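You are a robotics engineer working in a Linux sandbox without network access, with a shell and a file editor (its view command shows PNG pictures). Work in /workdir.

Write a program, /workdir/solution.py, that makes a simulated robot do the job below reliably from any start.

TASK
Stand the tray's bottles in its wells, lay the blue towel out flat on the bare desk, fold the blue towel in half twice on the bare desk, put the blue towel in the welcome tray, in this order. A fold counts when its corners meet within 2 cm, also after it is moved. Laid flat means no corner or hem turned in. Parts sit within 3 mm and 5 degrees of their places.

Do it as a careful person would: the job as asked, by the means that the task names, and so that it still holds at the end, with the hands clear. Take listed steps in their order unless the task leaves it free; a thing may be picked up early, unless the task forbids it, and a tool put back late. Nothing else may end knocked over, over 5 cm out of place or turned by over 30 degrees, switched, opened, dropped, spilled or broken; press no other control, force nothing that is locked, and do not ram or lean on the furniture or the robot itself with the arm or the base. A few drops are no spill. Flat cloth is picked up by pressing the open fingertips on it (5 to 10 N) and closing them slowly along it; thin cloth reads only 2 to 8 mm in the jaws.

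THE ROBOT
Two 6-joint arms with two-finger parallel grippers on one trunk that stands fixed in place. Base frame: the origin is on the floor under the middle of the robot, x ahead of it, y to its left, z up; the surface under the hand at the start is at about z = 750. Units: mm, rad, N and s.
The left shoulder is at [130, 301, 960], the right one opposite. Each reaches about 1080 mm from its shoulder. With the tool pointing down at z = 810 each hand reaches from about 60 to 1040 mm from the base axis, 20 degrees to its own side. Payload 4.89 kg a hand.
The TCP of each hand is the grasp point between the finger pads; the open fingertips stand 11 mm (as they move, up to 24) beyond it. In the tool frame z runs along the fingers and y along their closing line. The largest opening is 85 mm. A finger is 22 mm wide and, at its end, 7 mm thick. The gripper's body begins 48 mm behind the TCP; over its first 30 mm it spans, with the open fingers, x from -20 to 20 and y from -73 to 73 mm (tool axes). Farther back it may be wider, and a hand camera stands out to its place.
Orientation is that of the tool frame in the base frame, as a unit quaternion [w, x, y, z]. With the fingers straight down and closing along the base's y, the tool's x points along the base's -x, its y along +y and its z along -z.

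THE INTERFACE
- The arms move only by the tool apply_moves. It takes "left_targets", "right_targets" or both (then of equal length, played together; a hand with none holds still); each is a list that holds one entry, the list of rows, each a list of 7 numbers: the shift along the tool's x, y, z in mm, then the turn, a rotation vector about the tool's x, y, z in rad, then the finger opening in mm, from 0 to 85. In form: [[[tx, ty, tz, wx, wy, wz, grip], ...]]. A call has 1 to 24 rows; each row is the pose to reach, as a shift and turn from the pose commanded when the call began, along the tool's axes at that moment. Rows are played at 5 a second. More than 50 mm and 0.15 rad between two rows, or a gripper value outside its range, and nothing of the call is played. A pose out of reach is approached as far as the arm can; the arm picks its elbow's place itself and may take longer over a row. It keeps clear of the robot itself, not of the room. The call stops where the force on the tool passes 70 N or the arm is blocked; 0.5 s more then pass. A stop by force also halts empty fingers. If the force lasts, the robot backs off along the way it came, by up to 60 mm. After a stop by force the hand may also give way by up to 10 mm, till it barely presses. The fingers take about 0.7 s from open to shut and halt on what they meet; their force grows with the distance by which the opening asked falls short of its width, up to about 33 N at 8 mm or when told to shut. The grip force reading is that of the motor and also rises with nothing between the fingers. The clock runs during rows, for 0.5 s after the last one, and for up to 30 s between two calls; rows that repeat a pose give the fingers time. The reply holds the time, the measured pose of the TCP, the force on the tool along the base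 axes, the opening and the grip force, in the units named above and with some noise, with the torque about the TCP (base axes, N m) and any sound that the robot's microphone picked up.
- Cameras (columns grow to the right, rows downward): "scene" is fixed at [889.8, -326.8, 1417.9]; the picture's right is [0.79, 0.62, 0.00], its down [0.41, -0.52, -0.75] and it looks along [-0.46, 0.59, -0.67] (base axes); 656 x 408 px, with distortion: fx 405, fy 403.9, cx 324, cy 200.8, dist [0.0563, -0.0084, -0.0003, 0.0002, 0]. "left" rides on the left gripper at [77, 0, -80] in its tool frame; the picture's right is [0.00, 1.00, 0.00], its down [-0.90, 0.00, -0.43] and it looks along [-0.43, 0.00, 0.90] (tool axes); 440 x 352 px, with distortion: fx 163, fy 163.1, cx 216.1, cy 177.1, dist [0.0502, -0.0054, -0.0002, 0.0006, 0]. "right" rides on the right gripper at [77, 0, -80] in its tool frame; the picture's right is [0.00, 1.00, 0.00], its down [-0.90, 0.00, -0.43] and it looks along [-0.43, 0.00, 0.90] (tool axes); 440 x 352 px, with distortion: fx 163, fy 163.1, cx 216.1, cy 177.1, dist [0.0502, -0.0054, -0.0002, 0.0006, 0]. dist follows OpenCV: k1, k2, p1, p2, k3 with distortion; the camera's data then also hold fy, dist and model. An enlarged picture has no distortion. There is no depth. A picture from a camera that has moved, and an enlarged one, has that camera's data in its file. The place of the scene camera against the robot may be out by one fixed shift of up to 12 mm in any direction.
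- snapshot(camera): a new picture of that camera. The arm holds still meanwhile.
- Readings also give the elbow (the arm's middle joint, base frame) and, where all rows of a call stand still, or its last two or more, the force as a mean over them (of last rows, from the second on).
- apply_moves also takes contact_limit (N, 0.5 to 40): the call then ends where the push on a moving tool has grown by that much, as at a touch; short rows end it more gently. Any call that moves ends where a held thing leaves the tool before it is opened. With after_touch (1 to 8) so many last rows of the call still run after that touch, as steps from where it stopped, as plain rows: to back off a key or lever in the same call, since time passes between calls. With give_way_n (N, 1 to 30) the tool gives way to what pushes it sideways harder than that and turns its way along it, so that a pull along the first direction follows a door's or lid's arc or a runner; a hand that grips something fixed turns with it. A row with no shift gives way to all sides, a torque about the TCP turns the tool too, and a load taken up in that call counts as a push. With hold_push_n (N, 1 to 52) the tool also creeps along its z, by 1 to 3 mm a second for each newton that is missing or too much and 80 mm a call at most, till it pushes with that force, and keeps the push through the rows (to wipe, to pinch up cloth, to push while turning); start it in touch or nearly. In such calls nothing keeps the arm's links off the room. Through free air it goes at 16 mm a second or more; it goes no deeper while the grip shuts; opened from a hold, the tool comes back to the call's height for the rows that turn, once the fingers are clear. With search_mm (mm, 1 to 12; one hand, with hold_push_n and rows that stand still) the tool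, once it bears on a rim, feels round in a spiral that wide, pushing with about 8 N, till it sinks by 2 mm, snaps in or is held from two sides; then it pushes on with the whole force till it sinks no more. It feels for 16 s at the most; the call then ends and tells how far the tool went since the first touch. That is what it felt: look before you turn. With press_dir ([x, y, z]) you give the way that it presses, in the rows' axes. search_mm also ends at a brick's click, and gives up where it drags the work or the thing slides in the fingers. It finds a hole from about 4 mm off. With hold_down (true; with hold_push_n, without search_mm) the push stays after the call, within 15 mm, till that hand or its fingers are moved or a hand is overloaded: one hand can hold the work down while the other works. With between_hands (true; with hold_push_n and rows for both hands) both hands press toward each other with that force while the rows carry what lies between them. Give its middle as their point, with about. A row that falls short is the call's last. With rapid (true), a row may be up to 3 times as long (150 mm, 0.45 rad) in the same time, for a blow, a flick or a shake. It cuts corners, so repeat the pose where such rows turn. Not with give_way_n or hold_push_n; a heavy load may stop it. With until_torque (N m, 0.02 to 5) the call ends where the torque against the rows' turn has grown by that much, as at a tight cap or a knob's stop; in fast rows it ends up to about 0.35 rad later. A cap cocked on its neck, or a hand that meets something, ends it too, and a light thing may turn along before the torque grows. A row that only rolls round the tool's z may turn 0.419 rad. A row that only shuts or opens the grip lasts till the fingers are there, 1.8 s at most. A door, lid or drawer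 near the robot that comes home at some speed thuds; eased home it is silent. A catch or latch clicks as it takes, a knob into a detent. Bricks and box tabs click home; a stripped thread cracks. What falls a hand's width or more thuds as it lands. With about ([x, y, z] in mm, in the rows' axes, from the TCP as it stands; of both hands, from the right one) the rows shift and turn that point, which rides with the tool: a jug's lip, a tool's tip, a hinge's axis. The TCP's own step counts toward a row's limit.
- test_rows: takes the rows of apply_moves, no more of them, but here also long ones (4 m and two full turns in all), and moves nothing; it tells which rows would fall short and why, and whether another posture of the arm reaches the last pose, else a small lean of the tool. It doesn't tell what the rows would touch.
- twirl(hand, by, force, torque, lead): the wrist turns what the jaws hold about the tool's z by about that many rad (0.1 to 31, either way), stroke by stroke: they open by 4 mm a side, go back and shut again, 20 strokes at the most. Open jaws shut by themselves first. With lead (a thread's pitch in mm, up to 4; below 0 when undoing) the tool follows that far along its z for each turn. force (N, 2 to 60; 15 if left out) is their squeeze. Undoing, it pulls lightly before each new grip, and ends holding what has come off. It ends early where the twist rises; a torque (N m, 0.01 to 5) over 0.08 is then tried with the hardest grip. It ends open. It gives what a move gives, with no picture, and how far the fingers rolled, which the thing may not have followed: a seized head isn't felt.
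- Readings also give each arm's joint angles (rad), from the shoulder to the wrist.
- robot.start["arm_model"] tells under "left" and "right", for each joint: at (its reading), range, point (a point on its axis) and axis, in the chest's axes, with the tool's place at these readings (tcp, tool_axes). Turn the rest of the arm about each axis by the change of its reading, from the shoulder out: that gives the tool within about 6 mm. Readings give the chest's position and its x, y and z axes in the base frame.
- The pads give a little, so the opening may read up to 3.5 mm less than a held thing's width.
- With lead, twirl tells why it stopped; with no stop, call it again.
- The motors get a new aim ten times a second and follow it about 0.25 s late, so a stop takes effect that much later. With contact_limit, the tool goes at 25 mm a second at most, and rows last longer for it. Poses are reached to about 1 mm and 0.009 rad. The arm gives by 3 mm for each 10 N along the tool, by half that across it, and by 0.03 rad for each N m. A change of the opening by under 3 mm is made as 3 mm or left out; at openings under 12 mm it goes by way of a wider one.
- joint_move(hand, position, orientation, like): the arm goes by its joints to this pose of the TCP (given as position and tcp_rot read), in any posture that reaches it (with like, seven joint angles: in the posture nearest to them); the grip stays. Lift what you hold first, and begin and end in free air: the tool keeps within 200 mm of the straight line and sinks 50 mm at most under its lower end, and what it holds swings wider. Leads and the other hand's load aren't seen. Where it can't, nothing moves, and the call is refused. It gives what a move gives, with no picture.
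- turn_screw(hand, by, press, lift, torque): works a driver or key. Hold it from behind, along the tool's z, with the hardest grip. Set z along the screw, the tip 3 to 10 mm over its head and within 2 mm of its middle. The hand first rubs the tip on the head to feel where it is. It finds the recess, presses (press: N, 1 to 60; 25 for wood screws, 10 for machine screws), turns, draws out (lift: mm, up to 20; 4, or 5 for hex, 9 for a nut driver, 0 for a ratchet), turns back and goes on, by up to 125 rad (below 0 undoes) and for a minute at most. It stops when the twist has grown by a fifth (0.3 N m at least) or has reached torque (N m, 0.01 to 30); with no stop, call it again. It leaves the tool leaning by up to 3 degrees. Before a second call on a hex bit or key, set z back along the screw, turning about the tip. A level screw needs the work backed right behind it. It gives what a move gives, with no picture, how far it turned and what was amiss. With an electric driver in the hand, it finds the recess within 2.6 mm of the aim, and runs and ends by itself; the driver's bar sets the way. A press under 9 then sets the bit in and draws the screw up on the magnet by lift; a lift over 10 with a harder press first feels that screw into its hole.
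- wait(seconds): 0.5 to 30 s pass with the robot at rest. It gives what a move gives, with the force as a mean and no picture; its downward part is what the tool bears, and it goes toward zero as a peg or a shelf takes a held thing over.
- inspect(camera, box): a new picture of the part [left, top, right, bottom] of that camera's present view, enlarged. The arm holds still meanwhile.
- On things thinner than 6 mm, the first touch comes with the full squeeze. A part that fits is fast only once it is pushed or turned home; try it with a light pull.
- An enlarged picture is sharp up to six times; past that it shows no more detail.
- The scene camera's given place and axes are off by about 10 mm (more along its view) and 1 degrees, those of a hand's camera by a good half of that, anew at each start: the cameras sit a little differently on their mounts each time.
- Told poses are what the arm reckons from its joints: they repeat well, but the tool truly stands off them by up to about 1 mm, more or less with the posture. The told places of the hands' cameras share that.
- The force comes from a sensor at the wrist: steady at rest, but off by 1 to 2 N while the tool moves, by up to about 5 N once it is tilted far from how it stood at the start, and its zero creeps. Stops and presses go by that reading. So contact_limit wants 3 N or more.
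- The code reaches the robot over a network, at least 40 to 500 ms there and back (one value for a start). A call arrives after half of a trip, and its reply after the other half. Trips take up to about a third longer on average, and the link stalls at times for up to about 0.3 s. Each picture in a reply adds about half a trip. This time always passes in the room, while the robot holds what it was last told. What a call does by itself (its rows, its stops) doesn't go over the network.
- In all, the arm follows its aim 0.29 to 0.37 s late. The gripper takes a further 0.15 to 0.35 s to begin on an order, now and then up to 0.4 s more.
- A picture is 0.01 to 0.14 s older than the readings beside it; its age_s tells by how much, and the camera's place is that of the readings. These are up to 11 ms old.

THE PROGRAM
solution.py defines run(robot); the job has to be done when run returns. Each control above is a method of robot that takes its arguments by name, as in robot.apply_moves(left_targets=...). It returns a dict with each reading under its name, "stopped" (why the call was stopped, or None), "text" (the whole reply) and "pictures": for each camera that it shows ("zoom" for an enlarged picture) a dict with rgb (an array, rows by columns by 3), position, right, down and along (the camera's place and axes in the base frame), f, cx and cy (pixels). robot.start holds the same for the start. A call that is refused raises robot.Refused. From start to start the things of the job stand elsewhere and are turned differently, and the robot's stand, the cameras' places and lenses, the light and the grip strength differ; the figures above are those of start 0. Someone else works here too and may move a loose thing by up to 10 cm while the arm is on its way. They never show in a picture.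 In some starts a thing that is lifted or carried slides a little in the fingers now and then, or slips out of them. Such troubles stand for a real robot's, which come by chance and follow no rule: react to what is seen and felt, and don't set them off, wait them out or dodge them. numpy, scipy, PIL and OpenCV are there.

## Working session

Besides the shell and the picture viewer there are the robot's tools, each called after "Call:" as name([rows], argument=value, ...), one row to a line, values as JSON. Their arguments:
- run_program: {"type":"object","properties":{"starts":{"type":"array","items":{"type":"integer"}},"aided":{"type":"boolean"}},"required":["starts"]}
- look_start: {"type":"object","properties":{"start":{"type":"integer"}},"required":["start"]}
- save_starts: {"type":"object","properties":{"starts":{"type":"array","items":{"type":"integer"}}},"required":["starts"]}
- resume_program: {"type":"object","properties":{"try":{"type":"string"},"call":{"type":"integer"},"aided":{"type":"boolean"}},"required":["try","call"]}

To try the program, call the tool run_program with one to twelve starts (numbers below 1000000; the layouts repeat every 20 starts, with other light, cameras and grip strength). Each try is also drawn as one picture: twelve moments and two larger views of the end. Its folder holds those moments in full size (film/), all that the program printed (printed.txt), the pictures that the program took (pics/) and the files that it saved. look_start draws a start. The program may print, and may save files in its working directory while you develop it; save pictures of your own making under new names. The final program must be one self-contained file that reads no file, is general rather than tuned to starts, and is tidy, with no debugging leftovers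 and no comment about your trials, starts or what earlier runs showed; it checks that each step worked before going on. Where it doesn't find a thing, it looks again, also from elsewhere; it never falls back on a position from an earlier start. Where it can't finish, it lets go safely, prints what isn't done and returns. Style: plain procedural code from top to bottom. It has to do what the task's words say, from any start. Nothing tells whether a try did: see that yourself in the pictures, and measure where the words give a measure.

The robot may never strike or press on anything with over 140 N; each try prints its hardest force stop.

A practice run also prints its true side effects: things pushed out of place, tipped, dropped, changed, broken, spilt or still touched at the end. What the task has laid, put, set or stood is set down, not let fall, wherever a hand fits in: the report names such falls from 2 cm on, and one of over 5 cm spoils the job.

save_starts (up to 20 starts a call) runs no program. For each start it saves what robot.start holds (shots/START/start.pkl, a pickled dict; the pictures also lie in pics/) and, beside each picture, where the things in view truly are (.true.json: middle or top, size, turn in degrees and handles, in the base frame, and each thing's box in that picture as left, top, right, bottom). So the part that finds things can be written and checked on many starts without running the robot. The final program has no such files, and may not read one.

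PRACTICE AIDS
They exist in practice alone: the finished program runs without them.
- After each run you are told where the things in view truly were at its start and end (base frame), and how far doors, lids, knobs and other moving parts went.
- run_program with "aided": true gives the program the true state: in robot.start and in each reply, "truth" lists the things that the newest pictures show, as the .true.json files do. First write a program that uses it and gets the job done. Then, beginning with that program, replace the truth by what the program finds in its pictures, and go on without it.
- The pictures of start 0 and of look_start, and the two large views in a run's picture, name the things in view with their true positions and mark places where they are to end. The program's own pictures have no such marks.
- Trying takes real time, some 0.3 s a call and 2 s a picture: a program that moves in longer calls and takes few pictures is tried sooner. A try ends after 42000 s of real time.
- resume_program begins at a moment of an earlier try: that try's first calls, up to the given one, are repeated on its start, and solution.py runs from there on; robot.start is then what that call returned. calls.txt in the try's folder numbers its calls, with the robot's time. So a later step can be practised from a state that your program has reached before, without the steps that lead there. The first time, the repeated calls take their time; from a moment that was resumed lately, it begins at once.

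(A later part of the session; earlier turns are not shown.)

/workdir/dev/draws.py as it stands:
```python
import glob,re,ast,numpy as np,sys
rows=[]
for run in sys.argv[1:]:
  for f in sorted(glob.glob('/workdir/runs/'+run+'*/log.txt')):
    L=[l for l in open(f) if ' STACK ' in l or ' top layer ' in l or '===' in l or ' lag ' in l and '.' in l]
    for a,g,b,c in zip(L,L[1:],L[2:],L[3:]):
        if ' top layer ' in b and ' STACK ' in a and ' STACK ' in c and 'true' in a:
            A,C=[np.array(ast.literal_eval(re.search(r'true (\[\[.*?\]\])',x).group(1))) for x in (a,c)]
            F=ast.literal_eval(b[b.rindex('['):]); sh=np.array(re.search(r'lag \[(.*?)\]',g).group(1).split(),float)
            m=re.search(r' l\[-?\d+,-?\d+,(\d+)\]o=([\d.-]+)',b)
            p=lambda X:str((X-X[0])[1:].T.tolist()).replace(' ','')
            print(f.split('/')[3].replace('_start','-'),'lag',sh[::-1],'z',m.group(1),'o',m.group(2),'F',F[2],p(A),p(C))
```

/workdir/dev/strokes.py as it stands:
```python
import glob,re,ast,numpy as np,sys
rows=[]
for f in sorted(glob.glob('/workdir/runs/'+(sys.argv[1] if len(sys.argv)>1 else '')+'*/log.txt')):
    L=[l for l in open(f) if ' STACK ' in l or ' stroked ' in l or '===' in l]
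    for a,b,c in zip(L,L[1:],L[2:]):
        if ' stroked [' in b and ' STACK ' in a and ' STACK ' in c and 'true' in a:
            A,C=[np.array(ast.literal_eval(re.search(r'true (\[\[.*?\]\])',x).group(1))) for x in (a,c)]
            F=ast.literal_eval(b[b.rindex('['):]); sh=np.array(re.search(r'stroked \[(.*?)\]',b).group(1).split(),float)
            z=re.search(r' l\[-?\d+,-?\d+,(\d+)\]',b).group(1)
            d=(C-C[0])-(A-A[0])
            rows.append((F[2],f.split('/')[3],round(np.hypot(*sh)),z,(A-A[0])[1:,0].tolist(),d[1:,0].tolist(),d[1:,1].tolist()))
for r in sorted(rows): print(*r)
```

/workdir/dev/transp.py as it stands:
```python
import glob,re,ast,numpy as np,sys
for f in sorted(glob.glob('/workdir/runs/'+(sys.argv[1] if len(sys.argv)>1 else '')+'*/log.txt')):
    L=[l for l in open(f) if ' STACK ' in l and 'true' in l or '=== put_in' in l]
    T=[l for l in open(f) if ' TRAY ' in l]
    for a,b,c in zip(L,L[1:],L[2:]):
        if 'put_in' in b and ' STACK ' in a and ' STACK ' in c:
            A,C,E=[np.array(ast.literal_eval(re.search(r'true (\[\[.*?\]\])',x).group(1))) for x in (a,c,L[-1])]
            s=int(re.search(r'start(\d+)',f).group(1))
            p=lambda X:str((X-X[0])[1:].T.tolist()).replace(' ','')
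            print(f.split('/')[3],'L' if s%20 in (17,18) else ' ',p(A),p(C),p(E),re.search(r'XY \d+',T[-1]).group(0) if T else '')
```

Call:
run_program(starts=[537,538,557,558,527,526,528,522,524,532,535,530], aided=true)

```text
start 537: the program ran to its end; ended at 1320 s after 541 calls; force stops 0; side effects: none; picture: runs/103_start537/film.png
truly, at the start (base frame, mm): welcome tray middle [580.0, 159.0, 764.0], turned 94.0 degrees; mouthwash bottle middle [607.0, 55.0, 798.0], turned 94.0 degrees; mouthwash bottle middle [557.0, 124.0, 798.0], turned 94.0 degrees; mouthwash bottle middle [592.0, 199.0, 798.0], turned 94.0 degrees; blue towel middle [618.0, 460.0, 771.0], its own corners [[625.0, 508.0, 753.0], [696.0, 398.0, 753.0], [622.0, 340.0, 755.0], [516.0, 547.0, 753.0]], 29% lying open; bare desk top [665.0, 294.0, 750.0], turned -90.0 degrees; welcome tray top [582.0, 126.0, 756.0], turned 94.0 degrees
truly, at the end (base frame, mm): welcome tray middle [580.0, 158.0, 764.0], turned 94.0 degrees; mouthwash bottle middle [508.0, 286.0, 798.0], turned 100.0 degrees; mouthwash bottle middle [571.0, 291.0, 798.0], turned 102.0 degrees; mouthwash bottle middle [636.0, 295.0, 798.0], turned 88.0 degrees; blue towel middle [597.0, 526.0, 758.0], its own corners [[695.0, 701.0, 774.0], [521.0, 654.0, 753.0], [424.0, 384.0, 746.0], [627.0, 444.0, 766.0]], 67% lying open; bare desk top [665.0, 294.0, 750.0], turned -90.0 degrees; welcome tray top [582.0, 126.0, 756.0], turned 94.0 degrees
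Setback: the towel has come unfolded
Setback: the towel does not lie flat
Setback: the towel does not lie flat
Setback: the towel does not lie flat
Not done: lay the towel out flat, fold the towel twice, put the towel in the tray

start 538: the program ran to its end; ended at 465 s after 214 calls; force stops 0; side effects: none; picture: runs/103_start538/film.png
truly, at the start (base frame, mm): welcome tray middle [558.0, -6.0, 764.0], turned 93.0 degrees; mouthwash bottle middle [583.0, -110.0, 798.0], turned 93.0 degrees; mouthwash bottle middle [534.0, -40.0, 798.0], turned 93.0 degrees; mouthwash bottle middle [571.0, 34.0, 798.0], turned 93.0 degrees; blue towel middle [585.0, 377.0, 771.0], its own corners [[588.0, 424.0, 753.0], [656.0, 312.0, 753.0], [591.0, 261.0, 754.0], [476.0, 460.0, 753.0]], 28% lying open; bare desk top [615.0, 194.0, 750.0], turned -90.0 degrees; welcome tray top [559.0, -39.0, 756.0], turned 93.0 degrees; white box middle [812.0, -50.0, 825.0], turned -93.0 degrees
truly, at the end (base frame, mm): welcome tray middle [558.0, -6.0, 764.0], turned 93.0 degrees; mouthwash bottle middle [487.0, 122.0, 798.0], turned 97.0 degrees; mouthwash bottle middle [551.0, 126.0, 798.0], turned 99.0 degrees; mouthwash bottle middle [614.0, 128.0, 798.0], turned 83.0 degrees; blue towel middle [558.0, -21.0, 768.0], its own corners [[614.0, 74.0, 760.0], [618.0, 78.0, 779.0], [619.0, 79.0, 772.0], [619.0, 88.0, 759.0]], 26% lying open; bare desk top [615.0, 194.0, 750.0], turned -90.0 degrees; welcome tray top [559.0, -39.0, 756.0], turned 93.0 degrees; white box middle [812.0, -50.0, 825.0], turned -93.0 degrees
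Done.

start 557: the program ran to its end; ended at 619 s after 288 calls; force stops 0; side effects: none; picture: runs/103_start557/film.png
truly, at the start (base frame, mm): welcome tray middle [580.0, 159.0, 764.0], turned 94.0 degrees; mouthwash bottle middle [607.0, 55.0, 798.0], turned 94.0 degrees; mouthwash bottle middle [557.0, 124.0, 798.0], turned 94.0 degrees; mouthwash bottle middle [592.0, 199.0, 798.0], turned 94.0 degrees; blue towel middle [618.0, 460.0, 771.0], its own corners [[625.0, 508.0, 753.0], [695.0, 398.0, 753.0], [622.0, 340.0, 755.0], [515.0, 547.0, 753.0]], 29% lying open; bare desk top [665.0, 294.0, 750.0], turned -90.0 degrees; welcome tray top [582.0, 126.0, 756.0], turned 94.0 degrees; white box middle [862.0, 50.0, 825.0], turned -93.0 degrees
truly, at the end (base frame, mm): welcome tray middle [580.0, 159.0, 764.0], turned 94.0 degrees; mouthwash bottle middle [508.0, 286.0, 798.0], turned 101.0 degrees; mouthwash bottle middle [571.0, 291.0, 798.0], turned 101.0 degrees; mouthwash bottle middle [635.0, 294.0, 798.0], turned 83.0 degrees; blue towel middle [586.0, 150.0, 768.0], its own corners [[655.0, 250.0, 765.0], [653.0, 251.0, 771.0], [654.0, 246.0, 777.0], [651.0, 243.0, 759.0]], 26% lying open; bare desk top [665.0, 294.0, 750.0], turned -90.0 degrees; welcome tray top [582.0, 126.0, 756.0], turned 94.0 degrees; white box middle [862.0, 50.0, 825.0], turned -93.0 degrees
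Setback: a hand fell short
Done.

start 558: the program ran to its end; ended at 671 s after 277 calls; force stops 0; side effects: none; picture: runs/103_start558/film.png
truly, at the start (base frame, mm): welcome tray middle [558.0, -6.0, 764.0], turned 93.0 degrees; mouthwash bottle middle [583.0, -110.0, 798.0], turned 93.0 degrees; mouthwash bottle middle [534.0, -40.0, 798.0], turned 93.0 degrees; mouthwash bottle middle [571.0, 34.0, 798.0], turned 93.0 degrees; blue towel middle [585.0, 377.0, 771.0], its own corners [[588.0, 424.0, 753.0], [656.0, 312.0, 753.0], [591.0, 261.0, 754.0], [476.0, 460.0, 753.0]], 28% lying open; bare desk top [615.0, 194.0, 750.0], turned -90.0 degrees; welcome tray top [559.0, -39.0, 756.0], turned 93.0 degrees; white box middle [812.0, -50.0, 825.0], turned -93.0 degrees
truly, at the end (base frame, mm): welcome tray middle [558.0, -6.0, 764.0], turned 93.0 degrees; mouthwash bottle middle [487.0, 122.0, 798.0], turned 97.0 degrees; mouthwash bottle middle [551.0, 126.0, 798.0], turned 98.0 degrees; mouthwash bottle middle [615.0, 129.0, 798.0], turned 84.0 degrees; blue towel middle [559.0, -16.0, 771.0], its own corners [[620.0, 73.0, 759.0], [633.0, 71.0, 776.0], [615.0, 87.0, 776.0], [631.0, 76.0, 764.0]], 25% lying open; bare desk top [615.0, 194.0, 750.0], turned -90.0 degrees; welcome tray top [559.0, -39.0, 756.0], turned 93.0 degrees; white box middle [812.0, -50.0, 825.0], turned -93.0 degrees
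Done.

start 527: the program ran to its end; ended at 1154 s after 444 calls; force stops 0; side effects: none; picture: runs/103_start527/film.png
truly, at the start (base frame, mm): welcome tray middle [584.0, 155.0, 764.0], turned -91.0 degrees; mouthwash bottle middle [565.0, 260.0, 798.0], turned -91.0 degrees; mouthwash bottle middle [609.0, 187.0, 798.0], turned -91.0 degrees; mouthwash bottle middle [568.0, 116.0, 798.0], turned -91.0 degrees; blue towel middle [653.0, 527.0, 771.0], its own corners [[661.0, 571.0, 753.0], [729.0, 460.0, 753.0], [662.0, 410.0, 755.0], [546.0, 605.0, 753.0]], 30% lying open; bare desk top [665.0, 344.0, 750.0], turned -90.0 degrees; welcome tray top [584.0, 188.0, 756.0], turned -91.0 degrees; white box middle [863.0, 100.0, 825.0], turned -93.0 degrees
truly, at the end (base frame, mm): welcome tray middle [584.0, 155.0, 764.0], turned -91.0 degrees; mouthwash bottle middle [517.0, 23.0, 798.0], turned -94.0 degrees; mouthwash bottle middle [582.0, 22.0, 798.0], turned -93.0 degrees; mouthwash bottle middle [647.0, 22.0, 798.0], turned -101.0 degrees; blue towel middle [581.0, 199.0, 768.0], its own corners [[648.0, 290.0, 777.0], [642.0, 298.0, 759.0], [646.0, 298.0, 764.0], [644.0, 301.0, 770.0]], 27% lying open; bare desk top [665.0, 344.0, 750.0], turned -90.0 degrees; welcome tray top [584.0, 188.0, 756.0], turned -91.0 degrees; white box middle [863.0, 100.0, 825.0], turned -93.0 degrees
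Setback: the jaws did not catch the towel
Setback: stopped in row 13 (left hand): the held thing left the tool; the commanded pose is now the measured one
Setback: the corners of the first fold do not meet
Done.

start 526: the program ran to its end; ended at 1006 s after 417 calls; force stops 0; side effects: none; picture: runs/103_start526/film.png
truly, at the start (base frame, mm): welcome tray middle [629.0, 148.0, 764.0], turned -84.0 degrees; mouthwash bottle middle [598.0, 250.0, 798.0], turned -84.0 degrees; mouthwash bottle middle [650.0, 183.0, 798.0], turned -84.0 degrees; mouthwash bottle middle [618.0, 107.0, 798.0], turned -84.0 degrees; blue towel middle [717.0, 511.0, 771.0], its own corners [[723.0, 557.0, 753.0], [794.0, 447.0, 753.0], [730.0, 392.0, 758.0], [614.0, 594.0, 754.0]], 29% lying open; bare desk top [715.0, 344.0, 750.0], turned -90.0 degrees; welcome tray top [625.0, 180.0, 756.0], turned -84.0 degrees
truly, at the end (base frame, mm): welcome tray middle [629.0, 147.0, 764.0], turned -84.0 degrees; mouthwash bottle middle [642.0, 16.0, 798.0], turned -72.0 degrees; mouthwash bottle middle [579.0, 10.0, 798.0], turned -20.0 degrees; mouthwash bottle middle [705.0, 23.0, 798.0], turned -150.0 degrees; blue towel middle [624.0, 192.0, 768.0], its own corners [[688.0, 291.0, 765.0], [684.0, 292.0, 773.0], [680.0, 290.0, 780.0], [678.0, 297.0, 759.0]], 26% lying open; bare desk top [715.0, 344.0, 750.0], turned -90.0 degrees; welcome tray top [625.0, 180.0, 756.0], turned -84.0 degrees; white box middle [913.0, 100.0, 825.0], turned -93.0 degrees
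Setback: the jaws did not catch the towel
Done.

start 528: the program ran to its end; ended at 1359 s after 521 calls; force stops 0; side effects: none; picture: runs/103_start528/film.png
truly, at the start (base frame, mm): welcome tray middle [587.0, 2.0, 764.0], turned -92.0 degrees; mouthwash bottle middle [570.0, 108.0, 798.0], turned -92.0 degrees; mouthwash bottle middle [613.0, 35.0, 798.0], turned -92.0 degrees; mouthwash bottle middle [571.0, -36.0, 798.0], turned -92.0 degrees; blue towel middle [620.0, 375.0, 772.0], its own corners [[626.0, 423.0, 753.0], [694.0, 312.0, 753.0], [633.0, 253.0, 771.0], [517.0, 467.0, 753.0]], 30% lying open; bare desk top [665.0, 194.0, 750.0], turned -90.0 degrees; welcome tray top [588.0, 35.0, 756.0], turned -92.0 degrees; white box middle [862.0, -50.0, 825.0], turned -93.0 degrees
truly, at the end (base frame, mm): welcome tray middle [587.0, 2.0, 764.0], turned -92.0 degrees; mouthwash bottle middle [519.0, -128.0, 798.0], turned -95.0 degrees; mouthwash bottle middle [583.0, -129.0, 798.0], turned -96.0 degrees; mouthwash bottle middle [646.0, -131.0, 798.0], turned -95.0 degrees; blue towel middle [674.0, 398.0, 756.0], its own corners [[581.0, 208.0, 753.0], [602.0, 603.0, 755.0], [612.0, 582.0, 763.0], [661.0, 192.0, 759.0]], 57% lying open; bare desk top [665.0, 194.0, 750.0], turned -90.0 degrees; welcome tray top [588.0, 35.0, 756.0], turned -92.0 degrees
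Setback: the second fold is askew
Setback: the corners of the first fold do not meet
Setback: the towel does not lie flat
Setback: the towel does not lie flat
Not done: lay the towel out flat, fold the towel twice, put the towel in the tray

start 522: the program ran to its end; ended at 581 s after 271 calls; force stops 0; side effects: none; picture: runs/103_start522/film.png
truly, at the start (base frame, mm): welcome tray middle [623.0, 103.0, 764.0], turned -93.0 degrees; mouthwash bottle middle [609.0, 209.0, 798.0], turned -93.0 degrees; mouthwash bottle middle [650.0, 135.0, 798.0], turned -93.0 degrees; mouthwash bottle middle [606.0, 65.0, 798.0], turned -93.0 degrees; blue towel middle [659.0, 470.0, 771.0], its own corners [[663.0, 518.0, 753.0], [739.0, 413.0, 753.0], [665.0, 345.0, 756.0], [552.0, 554.0, 753.0]], 30% lying open; bare desk top [715.0, 294.0, 750.0], turned -90.0 degrees; welcome tray top [625.0, 136.0, 756.0], turned -93.0 degrees; white box middle [912.0, 50.0, 825.0], turned -93.0 degrees
truly, at the end (base frame, mm): welcome tray middle [623.0, 103.0, 764.0], turned -93.0 degrees; mouthwash bottle middle [552.0, -25.0, 798.0], turned 57.0 degrees; mouthwash bottle middle [616.0, -28.0, 798.0], turned -97.0 degrees; mouthwash bottle middle [680.0, -31.0, 798.0], turned -97.0 degrees; blue towel middle [625.0, 145.0, 768.0], its own corners [[696.0, 237.0, 759.0], [699.0, 232.0, 779.0], [693.0, 239.0, 771.0], [700.0, 238.0, 764.0]], 26% lying open; bare desk top [715.0, 294.0, 750.0], turned -90.0 degrees; welcome tray top [625.0, 136.0, 756.0], turned -93.0 degrees; white box middle [912.0, 50.0, 825.0], turned -93.0 degrees
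Setback: stopped in row 12 (right hand): the held thing left the tool; the commanded pose is now the measured one
Done.

start 524: the program ran to its end; ended at 517 s after 232 calls; force stops 0; side effects: none; picture: runs/103_start524/film.png
truly, at the start (base frame, mm): welcome tray middle [575.0, 53.0, 764.0], turned -89.0 degrees; mouthwash bottle middle [552.0, 158.0, 798.0], turned -89.0 degrees; mouthwash bottle middle [599.0, 87.0, 798.0], turned -89.0 degrees; mouthwash bottle middle [561.0, 14.0, 798.0], turned -89.0 degrees; blue towel middle [635.0, 427.0, 771.0], its own corners [[638.0, 474.0, 753.0], [706.0, 362.0, 753.0], [641.0, 311.0, 754.0], [526.0, 510.0, 753.0]], 28% lying open; bare desk top [665.0, 244.0, 750.0], turned -90.0 degrees; welcome tray top [574.0, 86.0, 756.0], turned -89.0 degrees; white box middle [862.0, 0.0, 825.0], turned -93.0 degrees
truly, at the end (base frame, mm): welcome tray middle [575.0, 53.0, 764.0], turned -89.0 degrees; mouthwash bottle middle [514.0, -81.0, 798.0], turned -88.0 degrees; mouthwash bottle middle [579.0, -78.0, 798.0], turned -90.0 degrees; mouthwash bottle middle [643.0, -77.0, 798.0], turned -98.0 degrees; blue towel middle [575.0, 105.0, 768.0], its own corners [[641.0, 201.0, 759.0], [643.0, 195.0, 777.0], [640.0, 199.0, 770.0], [643.0, 210.0, 765.0]], 26% lying open; bare desk top [665.0, 244.0, 750.0], turned -90.0 degrees; welcome tray top [574.0, 86.0, 756.0], turned -89.0 degrees; white box middle [862.0, 0.0, 825.0], turned -93.0 degrees
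Done.

start 532: the program ran to its end; ended at 651 s after 273 calls; force stops 0; side effects: none; picture: runs/103_start532/film.png
truly, at the start (base frame, mm): welcome tray middle [568.0, 104.0, 764.0], turned -91.0 degrees; mouthwash bottle middle [549.0, 209.0, 798.0], turned -91.0 degrees; mouthwash bottle middle [593.0, 137.0, 798.0], turned -91.0 degrees; mouthwash bottle middle [552.0, 65.0, 798.0], turned -91.0 degrees; blue towel middle [591.0, 472.0, 771.0], its own corners [[595.0, 518.0, 753.0], [672.0, 414.0, 753.0], [604.0, 350.0, 756.0], [484.0, 551.0, 753.0]], 29% lying open; bare desk top [665.0, 294.0, 750.0], turned -90.0 degrees; welcome tray top [568.0, 137.0, 756.0], turned -91.0 degrees; white box middle [863.0, 50.0, 825.0], turned -93.0 degrees
truly, at the end (base frame, mm): welcome tray middle [567.0, 103.0, 764.0], turned -91.0 degrees; mouthwash bottle middle [500.0, -27.0, 798.0], turned -93.0 degrees; mouthwash bottle middle [564.0, -28.0, 798.0], turned -93.0 degrees; mouthwash bottle middle [628.0, -29.0, 798.0], turned -101.0 degrees; blue towel middle [565.0, 144.0, 768.0], its own corners [[633.0, 242.0, 759.0], [633.0, 233.0, 778.0], [631.0, 237.0, 772.0], [638.0, 242.0, 765.0]], 25% lying open; bare desk top [665.0, 294.0, 750.0], turned -90.0 degrees; welcome tray top [568.0, 136.0, 756.0], turned -91.0 degrees; white box middle [863.0, 50.0, 825.0], turned -93.0 degrees
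Done.

start 535: the program ran to its end; ended at 700 s after 282 calls; force stops 0; side effects: none; picture: runs/103_start535/film.png
truly, at the start (base frame, mm): welcome tray middle [552.0, 69.0, 764.0], turned -93.0 degrees; mouthwash bottle middle [537.0, 175.0, 798.0], turned -93.0 degrees; mouthwash bottle middle [579.0, 101.0, 798.0], turned -93.0 degrees; mouthwash bottle middle [536.0, 31.0, 798.0], turned -93.0 degrees; blue towel middle [599.0, 383.0, 770.0], its own corners [[608.0, 431.0, 753.0], [671.0, 322.0, 754.0], [608.0, 260.0, 757.0], [505.0, 478.0, 753.0]], 31% lying open; bare desk top [615.0, 194.0, 750.0], turned -90.0 degrees; welcome tray top [554.0, 102.0, 756.0], turned -93.0 degrees
truly, at the end (base frame, mm): welcome tray middle [552.0, 70.0, 764.0], turned -93.0 degrees; mouthwash bottle middle [481.0, -59.0, 798.0], turned -97.0 degrees; mouthwash bottle middle [545.0, -62.0, 798.0], turned -86.0 degrees; mouthwash bottle middle [609.0, -65.0, 798.0], turned -96.0 degrees; blue towel middle [549.0, 120.0, 768.0], its own corners [[620.0, 223.0, 760.0], [617.0, 216.0, 771.0], [618.0, 210.0, 777.0], [610.0, 215.0, 759.0]], 27% lying open; bare desk top [615.0, 194.0, 750.0], turned -90.0 degrees; welcome tray top [554.0, 102.0, 756.0], turned -93.0 degrees; white box middle [812.0, -50.0, 825.0], turned -93.0 degrees
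Setback: the towel slipped out of the jaws
Done.

start 530: the program ran to its end; ended at 693 s after 281 calls; force stops 0; side effects: none; picture: runs/103_start530/film.png
truly, at the start (base frame, mm): welcome tray middle [641.0, 37.0, 764.0], turned -94.0 degrees; mouthwash bottle middle [628.0, 143.0, 798.0], turned -94.0 degrees; mouthwash bottle middle [668.0, 68.0, 798.0], turned -94.0 degrees; mouthwash bottle middle [623.0, -1.0, 798.0], turned -94.0 degrees; blue towel middle [680.0, 340.0, 770.0], its own corners [[684.0, 387.0, 753.0], [760.0, 283.0, 753.0], [686.0, 214.0, 756.0], [574.0, 422.0, 753.0]], 30% lying open; bare desk top [715.0, 144.0, 750.0], turned -90.0 degrees; welcome tray top [643.0, 70.0, 756.0], turned -94.0 degrees
truly, at the end (base frame, mm): welcome tray middle [640.0, 37.0, 764.0], turned -94.0 degrees; mouthwash bottle middle [567.0, -90.0, 798.0], turned -102.0 degrees; mouthwash bottle middle [630.0, -94.0, 798.0], turned -87.0 degrees; mouthwash bottle middle [695.0, -99.0, 798.0], turned -99.0 degrees; blue towel middle [642.0, 90.0, 768.0], its own corners [[710.0, 185.0, 759.0], [712.0, 179.0, 779.0], [717.0, 177.0, 772.0], [714.0, 189.0, 768.0]], 27% lying open; bare desk top [715.0, 144.0, 750.0], turned -90.0 degrees; welcome tray top [643.0, 70.0, 756.0], turned -94.0 degrees; white box middle [912.0, -100.0, 825.0], turned -93.0 degrees
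Setback: stopped in row 10 (right hand): the held thing left the tool; the commanded pose is now the measured one
Setback: stopped in row 15 (left hand): the arm was blocked; the commanded pose is now the measured one
Done.
```

```bash
cd /workdir; python3 dev/transp.py 103; python3 dev/draws.py 103; python3 dev/strokes.py 103; grep -h "curl" runs/103*/log.txt | tr '\n' ' '; grep "SETBACK\|STOP" runs/103*/log.txt | cut -c10-200
```

```text
103_start522   [[-5,-2,0],[-5,-4,0]] [[0,-8,-16],[-4,-1,-2]] [[0,2,-5],[-4,4,-1]] XY 9
103_start524   [[-1,1,-2],[-6,-6,-3]] [[1,-13,-28],[-5,-1,-2]] [[8,-2,-5],[-2,2,0]] XY 15
103_start526   [[-3,0,-3],[-9,-4,-3]] [[-4,-3,-23],[-8,-4,-11]] [[-7,-6,-8],[-9,-5,-1]] XY 12
103_start527   [[0,7,-4],[-5,-9,-4]] [[0,-6,-19],[-3,-9,-8]] [[0,4,-9],[-4,-2,-3]] XY 12
103_start530   [[1,-3,-2],[-8,-12,-8]] [[0,-20,-34],[-7,-9,-11]] [[4,-7,-6],[-5,-8,-2]] XY 12
103_start532   [[-1,9,-2],[-6,3,0]] [[0,-2,-14],[-5,2,-1]] [[0,-5,-8],[-5,2,1]] XY 10
103_start535   [[0,4,-6],[-11,-11,-7]] [[0,-13,-30],[-10,-11,-10]] [[8,1,-5],[-10,-7,-5]] XY 13
103_start537 L [[-18,1,-3],[59,3,5]] [[16,-6,-20],[-49,-50,-54]] [[1,-1,-5],[-48,-46,-49]] XY 144
103_start538 L [[-2,-3,-8],[-11,-17,-15]] [[7,-12,-32],[-9,-10,-15]] [[-13,-9,-11],[7,1,2]] XY 15
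103_start557 L [[-2,-2,-3],[-5,-6,5]] [[7,-11,-26],[-4,-1,-3]] [[7,8,2],[-3,-2,-1]] XY 8
103_start558 L [[-4,2,-9],[-10,6,-4]] [[4,4,-19],[-10,-4,-7]] [[3,14,-3],[-10,8,-7]] XY 24
103-522 lag [23. -1.] z 792 o 4.9 F 1.7 [[-3,-1,-16],[-6,-4,2]] [[-5,-2,0],[-5,-4,0]]
103-522 lag [17. -1.] z 798 o 9.5 F 0.6 [[0,-8,-16],[-4,-1,-2]] [[0,2,-5],[-4,4,-1]]
103-524 lag [16. -0.] z 792 o 5.0 F 3.4 [[-1,1,-13],[-5,-4,-1]] [[-1,1,-2],[-6,-6,-3]]
103-524 lag [10. -1.] z 798 o 5.0 F 4.8 [[9,-3,-9],[-3,0,0]] [[8,-2,-5],[-2,2,0]]
103-526 lag [23. -4.] z 792 o 3.6 F 3.8 [[-2,-1,-22],[-9,-3,-8]] [[-3,0,-3],[-9,-4,-3]]
103-526 lag [ 17. -10.] z 798 o 4.8 F 2.3 [[-4,-3,-23],[-8,-4,-11]] [[-7,-6,-8],[-9,-5,-1]]
103-527 lag [ 18. -12.] z 798 o 9.4 F 1.5 [[0,-6,-19],[-3,-9,-8]] [[1,-6,-13],[-4,-9,-2]]
103-527 lag [12. -5.] z 799 o 8.0 F 3.8 [[1,-6,-13],[-4,-9,-2]] [[-1,3,-10],[-4,-3,-2]]
103-527 lag [ 9. -5.] z 797 o 11.2 F 1.9 [[-1,3,-10],[-4,-3,-2]] [[0,4,-9],[-4,-2,-3]]
103-528 lag [16. -1.] z 792 o 5.2 F 3.2 [[-1,2,-14],[-4,-4,-1]] [[-2,15,-5],[-5,-9,-23]]
103-528 lag [ -3. -18.] z 792 o 6.4 F 2.5 [[-2,15,-5],[-5,-9,-23]] [[-2,-4,11],[-7,-17,0]]
103-530 lag [22. -3.] z 792 o 3.8 F 2.0 [[1,-4,-18],[-8,-12,-7]] [[1,-3,-2],[-8,-12,-8]]
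103-530 lag [16. -3.] z 798 o 3.8 F 3.1 [[5,-8,-13],[-5,-6,-5]] [[4,-7,-6],[-5,-8,-2]]
103-532 lag [22.  4.] z 792 o 4.5 F 1.6 [[-2,-4,-18],[-6,-4,4]] [[-2,-3,-6],[-6,-4,-5]]
103-532 lag [ 7. -5.] z 794 o 5.6 F 3.6 [[-2,-3,-6],[-6,-4,-5]] [[-1,9,-2],[-6,3,0]]
103-532 lag [14. -2.] z 797 o 5.1 F 2.0 [[0,-2,-14],[-5,2,-1]] [[0,-5,-8],[-5,2,1]]
103-535 lag [20.  7.] z 791 o 4.7 F 2.0 [[0,3,-17],[-11,-10,1]] [[-2,2,-9],[-11,-11,-13]]
103-535 lag [10. -6.] z 792 o 4.7 F 0.8 [[-2,2,-9],[-11,-11,-13]] [[0,4,-6],[-11,-11,-7]]
103-535 lag [10. -1.] z 798 o 4.7 F 1.1 [[8,1,-11],[-10,-7,-6]] [[8,1,-5],[-10,-7,-5]]
103-537 lag [14.  2.] z 794 o 12.2 F 4.8 [[-17,1,-8],[54,2,5]] [[-18,1,-3],[59,3,5]]
103-537 lag [13. -8.] z 798 o 7.9 F 2.9 [[7,16,-1],[-44,-49,-46]] [[-12,-7,-10],[51,9,6]]
103-537 lag [10. -5.] z 798 o 6.8 F 2.2 [[-12,-7,-10],[51,9,6]] [[-12,-6,-10],[54,9,5]]
103-537 lag [ 9. -5.] z 796 o 7.9 F 2.7 [[-12,-6,-10],[54,9,5]] [[1,-1,-5],[-48,-46,-49]]
103-538 lag [19.  8.] z 793 o 3.0 F 2.7 [[-3,-4,-21],[-10,-16,-2]] [[-2,-3,-8],[-11,-17,-15]]
103-538 lag [17. -5.] z 798 o 5.3 F 2.5 [[12,5,-12],[-6,-4,-9]] [[-13,-9,-11],[7,1,2]]
103-557 lag [26. -7.] z 792 o 5.1 F 1.3 [[-3,-3,-20],[-5,-7,-3]] [[-2,-2,-3],[-5,-6,5]]
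103-557 lag [32. -7.] z 798 o 3.5 F 2.9 [[7,-11,-26],[-4,-1,-3]] [[7,-16,-11],[-3,-1,4]]
103-557 lag [17. -1.] z 798 o 5.1 F 4.6 [[7,-16,-11],[-3,-1,4]] [[7,1,-6],[-3,-1,2]]
103-557 lag [12. -2.] z 798 o 6.4 F 2.4 [[7,1,-6],[-3,-1,2]] [[7,8,2],[-3,-2,-1]]
103-558 lag [26.  6.] z 792 o 4.9 F 1.8 [[-4,-6,-25],[-9,-12,1]] [[-4,-6,-10],[-11,-13,-10]]
103-558 lag [ 9. -4.] z 791 o 7.2 F 0.7 [[-4,-6,-10],[-11,-13,-10]] [[-4,-4,-13],[-12,-9,-9]]
103-558 lag [ 8. -5.] z 791 o 6.1 F 1.4 [[-4,-4,-13],[-12,-9,-9]] [[-4,-3,-13],[-12,1,-10]]
103-558 lag [ 9. -6.] z 790 o 6.1 F 1.5 [[-4,-3,-13],[-12,1,-10]] [[-3,-4,-13],[-11,3,-11]]
103-558 lag [ 8. -8.] z 790 o 5.5 F 1.3 [[-3,-4,-13],[-11,3,-11]] [[-4,2,-9],[-10,6,-4]]
103-558 lag [22. -3.] z 798 o 8.1 F 2.4 [[4,4,-19],[-10,-4,-7]] [[2,11,-7],[-10,4,-6]]
103-558 lag [ 9. -2.] z 797 o 8.4 F 2.3 [[2,11,-7],[-10,4,-6]] [[3,12,-6],[-10,9,-9]]
103-558 lag [ 8. -6.] z 797 o 8.1 F 1.2 [[3,12,-6],[-10,9,-9]] [[3,14,-3],[-10,8,-7]]
2.4 103_start535 24 793 [0, -13, -30] [8, 14, 19] [0, 4, 4]
2.5 103_start537 24 792 [16, -6, -20] [-9, 22, 19] [5, 1, 8]
3.1 103_start538 24 792 [7, -12, -32] [5, 17, 20] [3, 6, 6]
3.4 103_start530 24 793 [0, -20, -34] [5, 12, 21] [2, 3, 6]
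3.9 103_start524 24 792 [1, -13, -28] [8, 10, 19] [2, 1, 2]
433 curl 0.011 352 curl 0.01 837 curl 0.014 970 curl 0.012 354 curl 0.012 524 curl 0.014 456 curl 0.014 491 curl 0.012 901 curl 0.017 292 curl 0.014 422 curl 0.015 322 curl 0.011 start522/log.txt:134 STOP stopped in row 12 (right hand): the held thing left the tool; the commanded pose is now the measured one l[-19,345,1080]o=85.1 r[67,-243,854]o=0.0
start527/log.txt:319 STOP stopped in row 13 (left hand): the held thing left the tool; the commanded pose is now the measured one l[88,55,830]o=0.0 r[-42,-919,1062]o=85.0
start527/log.txt:564 SETBACK the corners of the first fold do not meet l[188,405,862]o=85.0 r[-44,-921,1056]o=85.0
start528/log.txt:440 SETBACK the second fold is askew l[179,319,1068]o=85.2 r[-44,-770,1059]o=85.2
start528/log.txt:1118 SETBACK the corners of the first fold do not meet l[187,402,862]o=84.8 r[-40,-770,1059]o=85.2
start528/log.txt:1349 SETBACK the towel does not lie flat l[230,220,1070]o=85.2 r[-40,-771,1058]o=84.8
start528/log.txt:1354 SETBACK the towel does not lie flat l[230,220,1070]o=85.2 r[-40,-771,1058]o=50.0
start530/log.txt:201 STOP stopped in row 10 (right hand): the held thing left the tool; the commanded pose is now the measured one l[90,265,1070]o=3.8 r[97,38,1069]o=0.0
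start530/log.txt:301 STOP stopped in row 15 (left hand): the arm was blocked; the commanded pose is now the measured one l[257,472,806]o=3.5 r[252,38,803]o=4.5
start535/log.txt:212 STOP stopped in row 9 (right hand): the held thing left the tool; the commanded pose is now the measured one l[90,392,1090]o=3.9 r[88,38,1090]o=0.0
start537/log.txt:1134 SETBACK the towel has come unfolded l[183,-246,1068]o=85.0 r[-42,-975,1060]o=85.3
start537/log.txt:1305 SETBACK the towel does not lie flat l[230,219,1069]o=85.3 r[-40,-975,1060]o=85.3
start537/log.txt:1310 SETBACK the towel does not lie flat l[231,220,1070]o=85.3 r[-40,-975,1060]o=50.4
start537/log.txt:1316 SETBACK the towel does not lie flat l[230,221,1070]o=85.3 r[-40,-975,1060]o=50.4
start557/log.txt:80 SETBACK a hand fell short l[30,247,1081]o=85.1 r[194,-80,857]o=46.7
```

```bash
cd /workdir && grep -v "still\| CV \|pinch\| size " runs/103_start537/log.txt | sed -n 14,200p | cut -c1-170
```

```text
111 seat l[30,246,1079]o=85.3 r[131,-84,803]o=29.9 held [ 1. -0. -1.] tilt 0
119 tray [131,-83] loose [[167,-320]] empty 1 wellerr [-0.3  0.6] | z798 t0 w238 | z798 t0 w1 | z798 t0 w1
129 grip l[30,246,1079]o=85.3 r[166,-319,798]o=29.9
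133 well seen [array([-0.2, -0.3])] l[30,246,1079]o=85.3 r[72,-144,855]o=29.9
133 held 39.0 held [ 1.  0. -1.] tilt 0
138 seat l[30,246,1079]o=85.3 r[67,-89,803]o=29.9 held [ 1. -0. -0.] tilt 0
146 tray [131,-83] loose  empty 0 wellerr [-0.4  0.9] | z798 t0 w2 | z798 t0 w1 | z798 t0 w1
146 === lay_out_flat 82
151 lag [4]
155 survey 35 open 0.29 top 822 [[185,133,753],[256,23,753],[182,-35,755],[76,172,753]]
155 flat? [133. 209. 192. 162.] 36 0.294
155 drag [[181,-35],[140,55]]
158 flat? [133. 209. 192. 162.] 36 0.294
176 survey 33 open 0.27 top 823 [[193,138,753],[217,26,797],[111,20,782],[74,172,753]]
176 flat? [159. 158. 182. 135.] 44 0.277
176 spread False 64 [[186,11],[90,183]] stalls 0
183 flat? [159. 158. 182. 135.] 44 0.277
224 taut 203 l[89,471,1089]o=6.1 r[83,33,1087]o=4.3 open 0.18 top 1089 [[109,290,874],[95,71,1076],[35,220,874],[73,508,1038]]
246 survey 69 open 0.59 top 778 [[91,282,753],[281,-9,753],[79,209,753],[330,458,760]]
246 flat? [465. 288. 187. 171.] 43 0.582
246 drag [[280,-9],[140,55]]
250 flat? [465. 288. 187. 171.] 43 0.582
273 survey 59 open 0.51 top 790 [[94,270,753],[122,29,753],[82,197,753],[332,442,759]]
273 flat? [383.  59. 422. 127.] 113 0.505
273 drag [[242,69],[140,55]]
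276 flat? [383.  59. 422. 127.] 113 0.505
298 survey 58 open 0.5 top 788 [[79,254,753],[29,31,753],[45,189,753],[359,344,759]]
298 flat? [376.  45. 421. 124.] 112 0.495
298 spread True 1120 [[142,52],[332,342]] stalls 0
306 flat? [376.  45. 421. 124.] 112 0.495
320 lag [4]
346 taut 346 l[91,457,1090]o=4.0 r[85,33,1087]o=3.2 open 0.13 top 1077 [[108,248,910],[104,28,957],[76,183,849],[102,466,1055]]
368 survey 61 open 0.52 top 791 [[219,249,761],[138,-30,753],[261,197,753],[95,323,773]]
368 flat? [260. 280. 364.  91.] 48 0.521
368 spread False 421 [[125,-7],[232,197]] stalls 1
375 lag [1, 5]
377 flat? [260. 280. 364.  91.] 48 0.521
402 lag [4]
413 taut 241 l[90,308,1090]o=2.5 r[83,33,1087]o=5.0 open 0.22 top 1072 [[-2,145,753],[98,20,1057],[93,315,1054],[5,238,753]]
435 survey 91 open 0.83 top 760 [[-7,19,672],[308,21,754],[303,315,753],[6,289,679]]
435 flat? [312. 296. 306. 289.] 5 0.774
435 drag [[-5,16],[80,55]]
438 flat? [312. 296. 306. 289.] 5 0.774
461 survey 88 open 0.78 top 759 [[-10,4,665],[300,16,754],[287,312,753],[12,264,663]]
461 flat? [305. 302. 292. 287.] 3 0.748
461 drag [[-5,4],[80,55]]
464 flat? [305. 302. 292. 287.] 3 0.748
487 survey 84 open 0.75 top 759 [[-7,-14,653],[290,9,754],[268,304,753],[15,249,646]]
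487 flat? [296. 301. 275. 290.] 3 0.715
487 draw out
491 flat? [296. 301. 275. 290.] 3 0.715
524 survey 46 open 0.39 top 795 [[72,369,759],[89,231,753],[222,87,756],[101,301,758]]
524 flat? [355.  25. 378.  84.] 99 0.387
524 drag [[225,88],[140,55]]
528 flat? [355.  25. 378.  84.] 99 0.387
551 survey 48 open 0.41 top 793 [[116,423,758],[86,233,753],[125,13,758],[103,289,763]]
551 flat? [382. 125. 412.  15.] 78 0.411
551 spread True 1169 [[123,32],[206,374]] stalls 0
559 flat? [382. 125. 412.  15.] 78 0.411
604 taut 353 l[90,454,1089]o=5.8 r[84,32,1087]o=2.5 open 0.15 top 1077 [[63,485,978],[81,241,939],[84,23,1033],[55,347,861]]
625 survey 61 open 0.52 top 787 [[99,492,753],[171,224,753],[70,11,753],[219,354,753]]
625 flat? [387. 231. 430.  56.] 42 0.514
625 spread True 875 [[57,34],[220,352]] stalls 0
633 flat? [387. 231. 430.  56.] 42 0.514
654 lag [4]
660 taut 369 l[89,411,1089]o=6.1 r[85,31,1086]o=3.6 open 0.13 top 1079 [[103,449,841],[127,60,820],[92,25,1057],[90,406,1030]]
684 survey 111 open 0.95 top 775 [[54,446,753],[24,51,753],[312,29,753],[263,396,753]]
684 flat? [403. 242. 397. 288.] 18 0.942
684 spread True 970 [[76,430],[48,64]] stalls 0
692 flat? [403. 242. 397. 288.] 18 0.942
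705 lag [4]
735 taut 370 l[90,412,1090]o=4.7 r[84,31,1087]o=4.0 open 0.08 top 1080 [[83,426,1050],[88,34,1046],[70,24,818],[81,408,815]]
753 lag [5]
758 survey 115 open 0.98 top 766 [[19,423,753],[17,32,753],[313,28,753],[277,414,753]]
758 flat? [400. 273. 392. 296.] 15 0.977
758 spread True 979 [[42,409],[41,47]] stalls 0
766 flat? [400. 273. 392. 296.] 15 0.977
787 lag [4]
793 taut 360 l[90,403,1091]o=4.0 r[84,32,1087]o=5.8 open 0.15 top 1077 [[83,419,1051],[78,35,1051],[43,32,810],[92,412,818]]
815 survey 115 open 0.99 top 776 [[324,419,753],[324,28,756],[32,23,756],[42,409,776]]
815 flat? [395. 293. 392. 292.] 10 0.976
815 === first_fold 330
817 survey 115 open 0.99 top 776 [[324,419,753],[324,28,756],[32,23,756],[42,409,776]]
817 flat? [394. 293. 391. 292.] 10 0.976
825 flat? [394. 293. 391. 292.] 10 0.976
838 lag [4]
861 === second_fold 348
872 survey 58 open 0.5 top 777 [[202,419,753],[210,29,761],[203,27,753],[151,402,753]]
872 FOLD1 call 352 len 399 widths [149, 148, 140] sides [404, 149, 392, 139] area 0.493 top-bottom [2, -7] [-16, 51] z [3, 3, 3, 11]
876 STACK [3, -1] true [[1, 1], [-391, 6], [-16, 52], [-389, -1]] z [3, 3, 3, 11] XY 392 3D 392
894 hold l[147,365,797]o=7.2 r[-40,-975,1060]o=85.3
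898 === even_out_on_desk 362
901 survey 29 open 0.25 top 792 [[203,423,753],[201,424,768],[199,414,778],[150,403,753]] SPREAD 57
901 FOLD2 call 364 len 197 widths [150, 149, 152] sides [196, 149, 195, 142] area 0.246 along [-6, 11, -7, 3] across [15, -39, 13, 11] XY 57 3D 57 z [3, 3, 18, 28]
901 curl 0.017
902 survey 29 open 0.25 top 792 [[203,423,753],[201,424,768],[199,414,778],[150,403,753]] SPREAD 57
902 FOLD2 call 366 len 198 widths [150, 149, 152] sides [195, 148, 195, 143] area 0.246 along [-6, 11, -7, 3] across [15, -39, 13, 11] XY 57 3D 57 z [3, 3, 18, 28]
907 STACK [-10, 7] true [[0, 1], [-17, 55], [1, 3], [-8, 6]] z [3, 3, 18, 28] XY 57 3D 57
907 lag [ 2. 14.] [0. 0.]
914 down l[159,397,791]o=40.0 r[-40,-975,1060]o=85.3 [0.6, -0.5, 2.2] -13.0
919 top layer l[160,382,794]o=12.2 r[-40,-975,1060]o=85.3 [0.5, 1.0, 4.8]
930 survey 29 open 0.25 top 791 [[207,422,753],[204,423,761],[203,418,771],[149,401,753]] SPREAD 62
930 FOLD2 call 378 len 194 widths [148, 151, 151] sides [196, 149, 188, 140] area 0.243 along [-5, 13, -6, -1] across [17, -42, 14, 12] XY 62 3D 62 z [3, 3, 11, 21]
935 STACK [-2, 3] true [[0, -1], [-18, 58], [1, 2], [-3, 4]] z [3, 3, 11, 21] XY 62 3D 62
935 lag [-1.  6.] [0. 0.]
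942 === stand_bottles 384
951 tray [131,-83] loose  empty 0 wellerr [-0.1  1.5] | z798 t0 w2 | z798 t0 w1 | z798 t0 w2
951 === put_in_tray 387
958 survey 29 open 0.25 top 789 [[209,422,753],[206,423,759],[205,419,768],[149,402,753]] SPREAD 63
958 FOLD2 call 390 len 194 widths [149, 150, 152] sides [197, 153, 190, 142] area 0.244 along [-5, 13, -6, -2] across [17, -44, 14, 13] XY 63 3D 63 z [3, 3, 9, 18]
969 fold gripped l[144,239,788]o=8.6 r[-39,-975,1058]o=85.3 open 0.24 top 789 [[209,422,753],[206,423,759],[206,415,768],[149,401,753]] SPREAD 64
969 leans [0.87, 0.87, 0.87, 0.87, 0.87, 0.85, 0.87, 0.87, 0.87, 0.87, 0.87, 0.87]
983 === stand_bottles 402
992 tray [130,-82] loose  empty 0 wellerr [-0.2  1.6] | z798 t0 w1 | z798 t0 w0 | z798 t0 w1
992 === even_out_in_tray 405
1000 survey 32 open 0.27 top 789 [[206,-124,761],[209,-146,773],[214,-159,782],[158,-144,759]] SPREAD 62
1000 TRAY call 408 len 217 widths [150, 152, 152] sides [207, 151, 206, 140] area 0.270 along [-3, -18, 4, 17] across [-39, 11, 12, 16] XY 58 3D 62 z [9, 11, 23, 32]
1000 in tray [[-117.0, -70.0], [90.0, -72.0], [90.0, 79.0], [-116.0, 70.0]]
1005 STACK [-34, -4] true [[-14, 49], [2, 0], [-20, -1], [-34, -5]] z [3, 5, 17, 26] XY 58 3D 62
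1005 lag [-12.  37.] [0. 0.]
1014 stroked [-7. 23.] 0 l[164,-165,792]o=50.0 r[-42,-975,1060]o=85.3 [1.2, -3.8, 2.5]
1018 survey 30 open 0.26 top 793 [[205,-122,772],[201,-132,767],[204,-140,774],[158,-144,759]] SPREAD 53
1018 TRAY call 418 len 206 widths [145, 151, 155] sides [194, 155, 193, 140] area 0.254 along [6, -2, -11, 7] across [-35, 9, 14, 11] XY 52 3D 53 z [9, 17, 22, 24]
1018 in tray [[-115.0, -70.0], [80.0, -70.0], [70.0, 85.0], [-122.0, 70.0]]
1023 STACK [-10, -2] true [[-12, 46], [-5, 2], [4, -3], [-13, 0]] z [3, 11, 16, 18] XY 52 3D 53
1023 lag [-8. 13.] [0. 0.]
1030 down l[167,-153,797]o=40.3 r[-42,-975,1060]o=85.3 [0.3, -0.2, 1.8] -13.0
1034 top layer l[169,-169,798]o=7.9 r[-42,-975,1060]o=85.3 [-0.1, 0.7, 2.9]
1046 survey 29 open 0.25 top 793 [[207,-121,759],[199,-129,773],[202,-132,782],[158,-139,759]] SPREAD 52
1046 TRAY call 430 len 200 widths [149, 152, 155] sides [186, 155, 180, 144] area 0.249 along [-7, 4, 0, 3] across [17, -34, 8, 10] XY 52 3D 52 z [9, 9, 23, 32]
1046 in tray [[-109.0, -73.0], [77.0, -68.0], [62.0, 87.0], [-117.0, 70.0]]
1050 STACK [-6, 5] true [[5, -2], [-7, 49], [-2, 7], [-5, 4]] z [3, 3, 17, 26] XY 52 3D 52
1050 lag [-5. 10.] [3. 1.]
1058 down l[164,-153,797]o=40.3 r[-42,-975,1060]o=85.3 [0.4, -0.4, 1.0] -15.0
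1062 top layer l[166,-168,798]o=6.8 r[-42,-975,1060]o=85.3 [-0.4, 1.3, 2.2]
1074 survey 29 open 0.25 top 793 [[207,-121,759],[199,-128,773],[203,-131,782],[155,-139,759]] SPREAD 55
1074 TRAY call 442 len 200 widths [148, 152, 155] sides [186, 151, 180, 143] area 0.249 along [-7, 5, -1, 3] across [17, -37, 8, 12] XY 55 3D 55 z [9, 9, 23, 32]
1074 in tray [[-109.0, -72.0], [77.0, -68.0], [62.0, 82.0], [-117.0, 71.0]]
1078 STACK [-6, 4] true [[5, -2], [-7, 52], [-1, 7], [-5, 3]] z [3, 3, 17, 26] XY 55 3D 55
1078 lag [-5.  9.] [3. 1.]
1086 down l[165,-153,796]o=40.0 r[-42,-975,1061]o=85.3 [0.9, -0.6, 2.3] -16.0
1095 top layer l[166,-168,796]o=7.9 r[-42,-975,1060]o=85.3 [-0.4, 0.6, 2.7]
1106 survey 29 open 0.24 top 799 [[202,-128,762],[200,-131,782],[204,-134,794],[154,-134,759]] SPREAD 61
1106 TRAY call 454 len 199 widths [151, 152, 155] sides [186, 151, 181, 150] area 0.246 along [-1, -3, 0, 4] across [-36, 12, 10, 14] XY 50 3D 61 z [9, 12, 32, 44]
1106 in tray [[-109.0, -72.0], [77.0, -68.0], [63.0, 83.0], [-118.0, 78.0]]
1111 STACK [-11, 2] true [[1, 47], [2, -1], [0, 1], [-4, -2]] z [3, 6, 26, 38] XY 50 3D 61
1111 lag [-4. 15.] [0. 0.]
1118 down l[162,-158,795]o=40.0 r[-42,-975,1060]o=85.3 [0.6, 0.5, 2.6] -13.0
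1122 top layer l[163,-173,797]o=11.5 r[-42,-975,1061]o=85.3 [-0.7, 2.1, 3.6]
1134 survey 31 open 0.27 top 801 [[211,-125,759],[208,-129,786],[261,-236,786],[160,-134,759]]
1134 TRAY call 466 len 204 widths [140, 187, 162] sides [194, 151, 195, 126] area 0.265 along [-31, -24, -27, 82] across [2, -49, -1, 48] XY 144 3D 146 z [9, 9, 36, 36]
1134 in tray [[-119.0, -48.0], [74.0, -67.0], [76.0, 85.0], [-119.0, 78.0]]
1134 SETBACK the towel has come unfolded l[183,-246,1068]o=85.0 r[-42,-975,1060]o=85.3
1138 === lay_out_flat 468
1141 survey None open 0.27 top 801 [[211,-125,759],[208,-129,786],[261,-236,786],[160,-134,759]]
1144 survey 33 open 0.27 top 801 [[211,-125,759],[208,-129,786],[261,-236,786],[160,-134,759]]
1144 flat? [203. 156. 200. 129.] 43 0.279
1144 spread False 49 [[96,-321],[195,-149]] stalls 0
1150 flat? [203. 156. 200. 129.] 43 0.279
1184 taut 198 l[91,273,1089]o=5.0 r[84,33,1086]o=7.2 open 0.11 top 1088 [[85,304,1065],[86,295,1074],[155,126,907],[78,114,849]]
1201 lag [4]
1207 survey 45 open 0.37 top 794 [[295,303,753],[343,293,759],[139,130,753],[83,101,761]]
1207 flat? [303.  75. 292.  96.] 121 0.383
1207 spread False -14 [[161,68],[291,277]] stalls 0
1215 flat? [303.  75. 292.  96.] 121 0.383
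1252 taut 245 l[90,319,1090]o=4.0 r[84,32,1087]o=4.0 open 0.13 top 1078 [[75,343,1069],[134,262,753],[46,-12,788],[50,87,1016]]
1270 lag [7]
1276 survey 91 open 0.79 top 774 [[266,321,774],[-22,236,700],[13,-51,753],[200,64,766]]
1278 survey 91 open 0.79 top 774 [[266,321,774],[-22,236,700],[13,-51,753],[200,64,766]]
1278 flat? [279. 299. 313. 296.] 22 0.776
1278 drag [[-10,244],[110,242]]
1281 flat? [279. 299. 313. 296.] 22 0.776
1305 survey 78 open 0.67 top 781 [[255,326,774],[81,279,753],[-16,9,746],[187,69,766]]
1305 flat? [301. 236. 263. 280.] 24 0.665
1305 SETBACK the towel does not lie flat l[230,219,1069]o=85.3 r[-40,-975,1060]o=85.3
1308 === lay_out_flat 532
1310 survey 78 open 0.67 top 781 [[255,326,774],[81,279,753],[-16,9,746],[187,69,766]]
1310 flat? [302. 235. 264. 280.] 24 0.665
1310 SETBACK the towel does not lie flat l[231,220,1070]o=85.3 r[-40,-975,1060]o=50.4
1314 === lay_out_flat 536
1316 survey 78 open 0.67 top 781 [[255,326,774],[81,279,753],[-16,9,746],[187,69,766]]
1316 flat? [302. 236. 262. 280.] 25 0.665
1316 SETBACK the towel does not lie flat l[230,221,1070]o=85.3 r[-40,-975,1060]o=50.4
```

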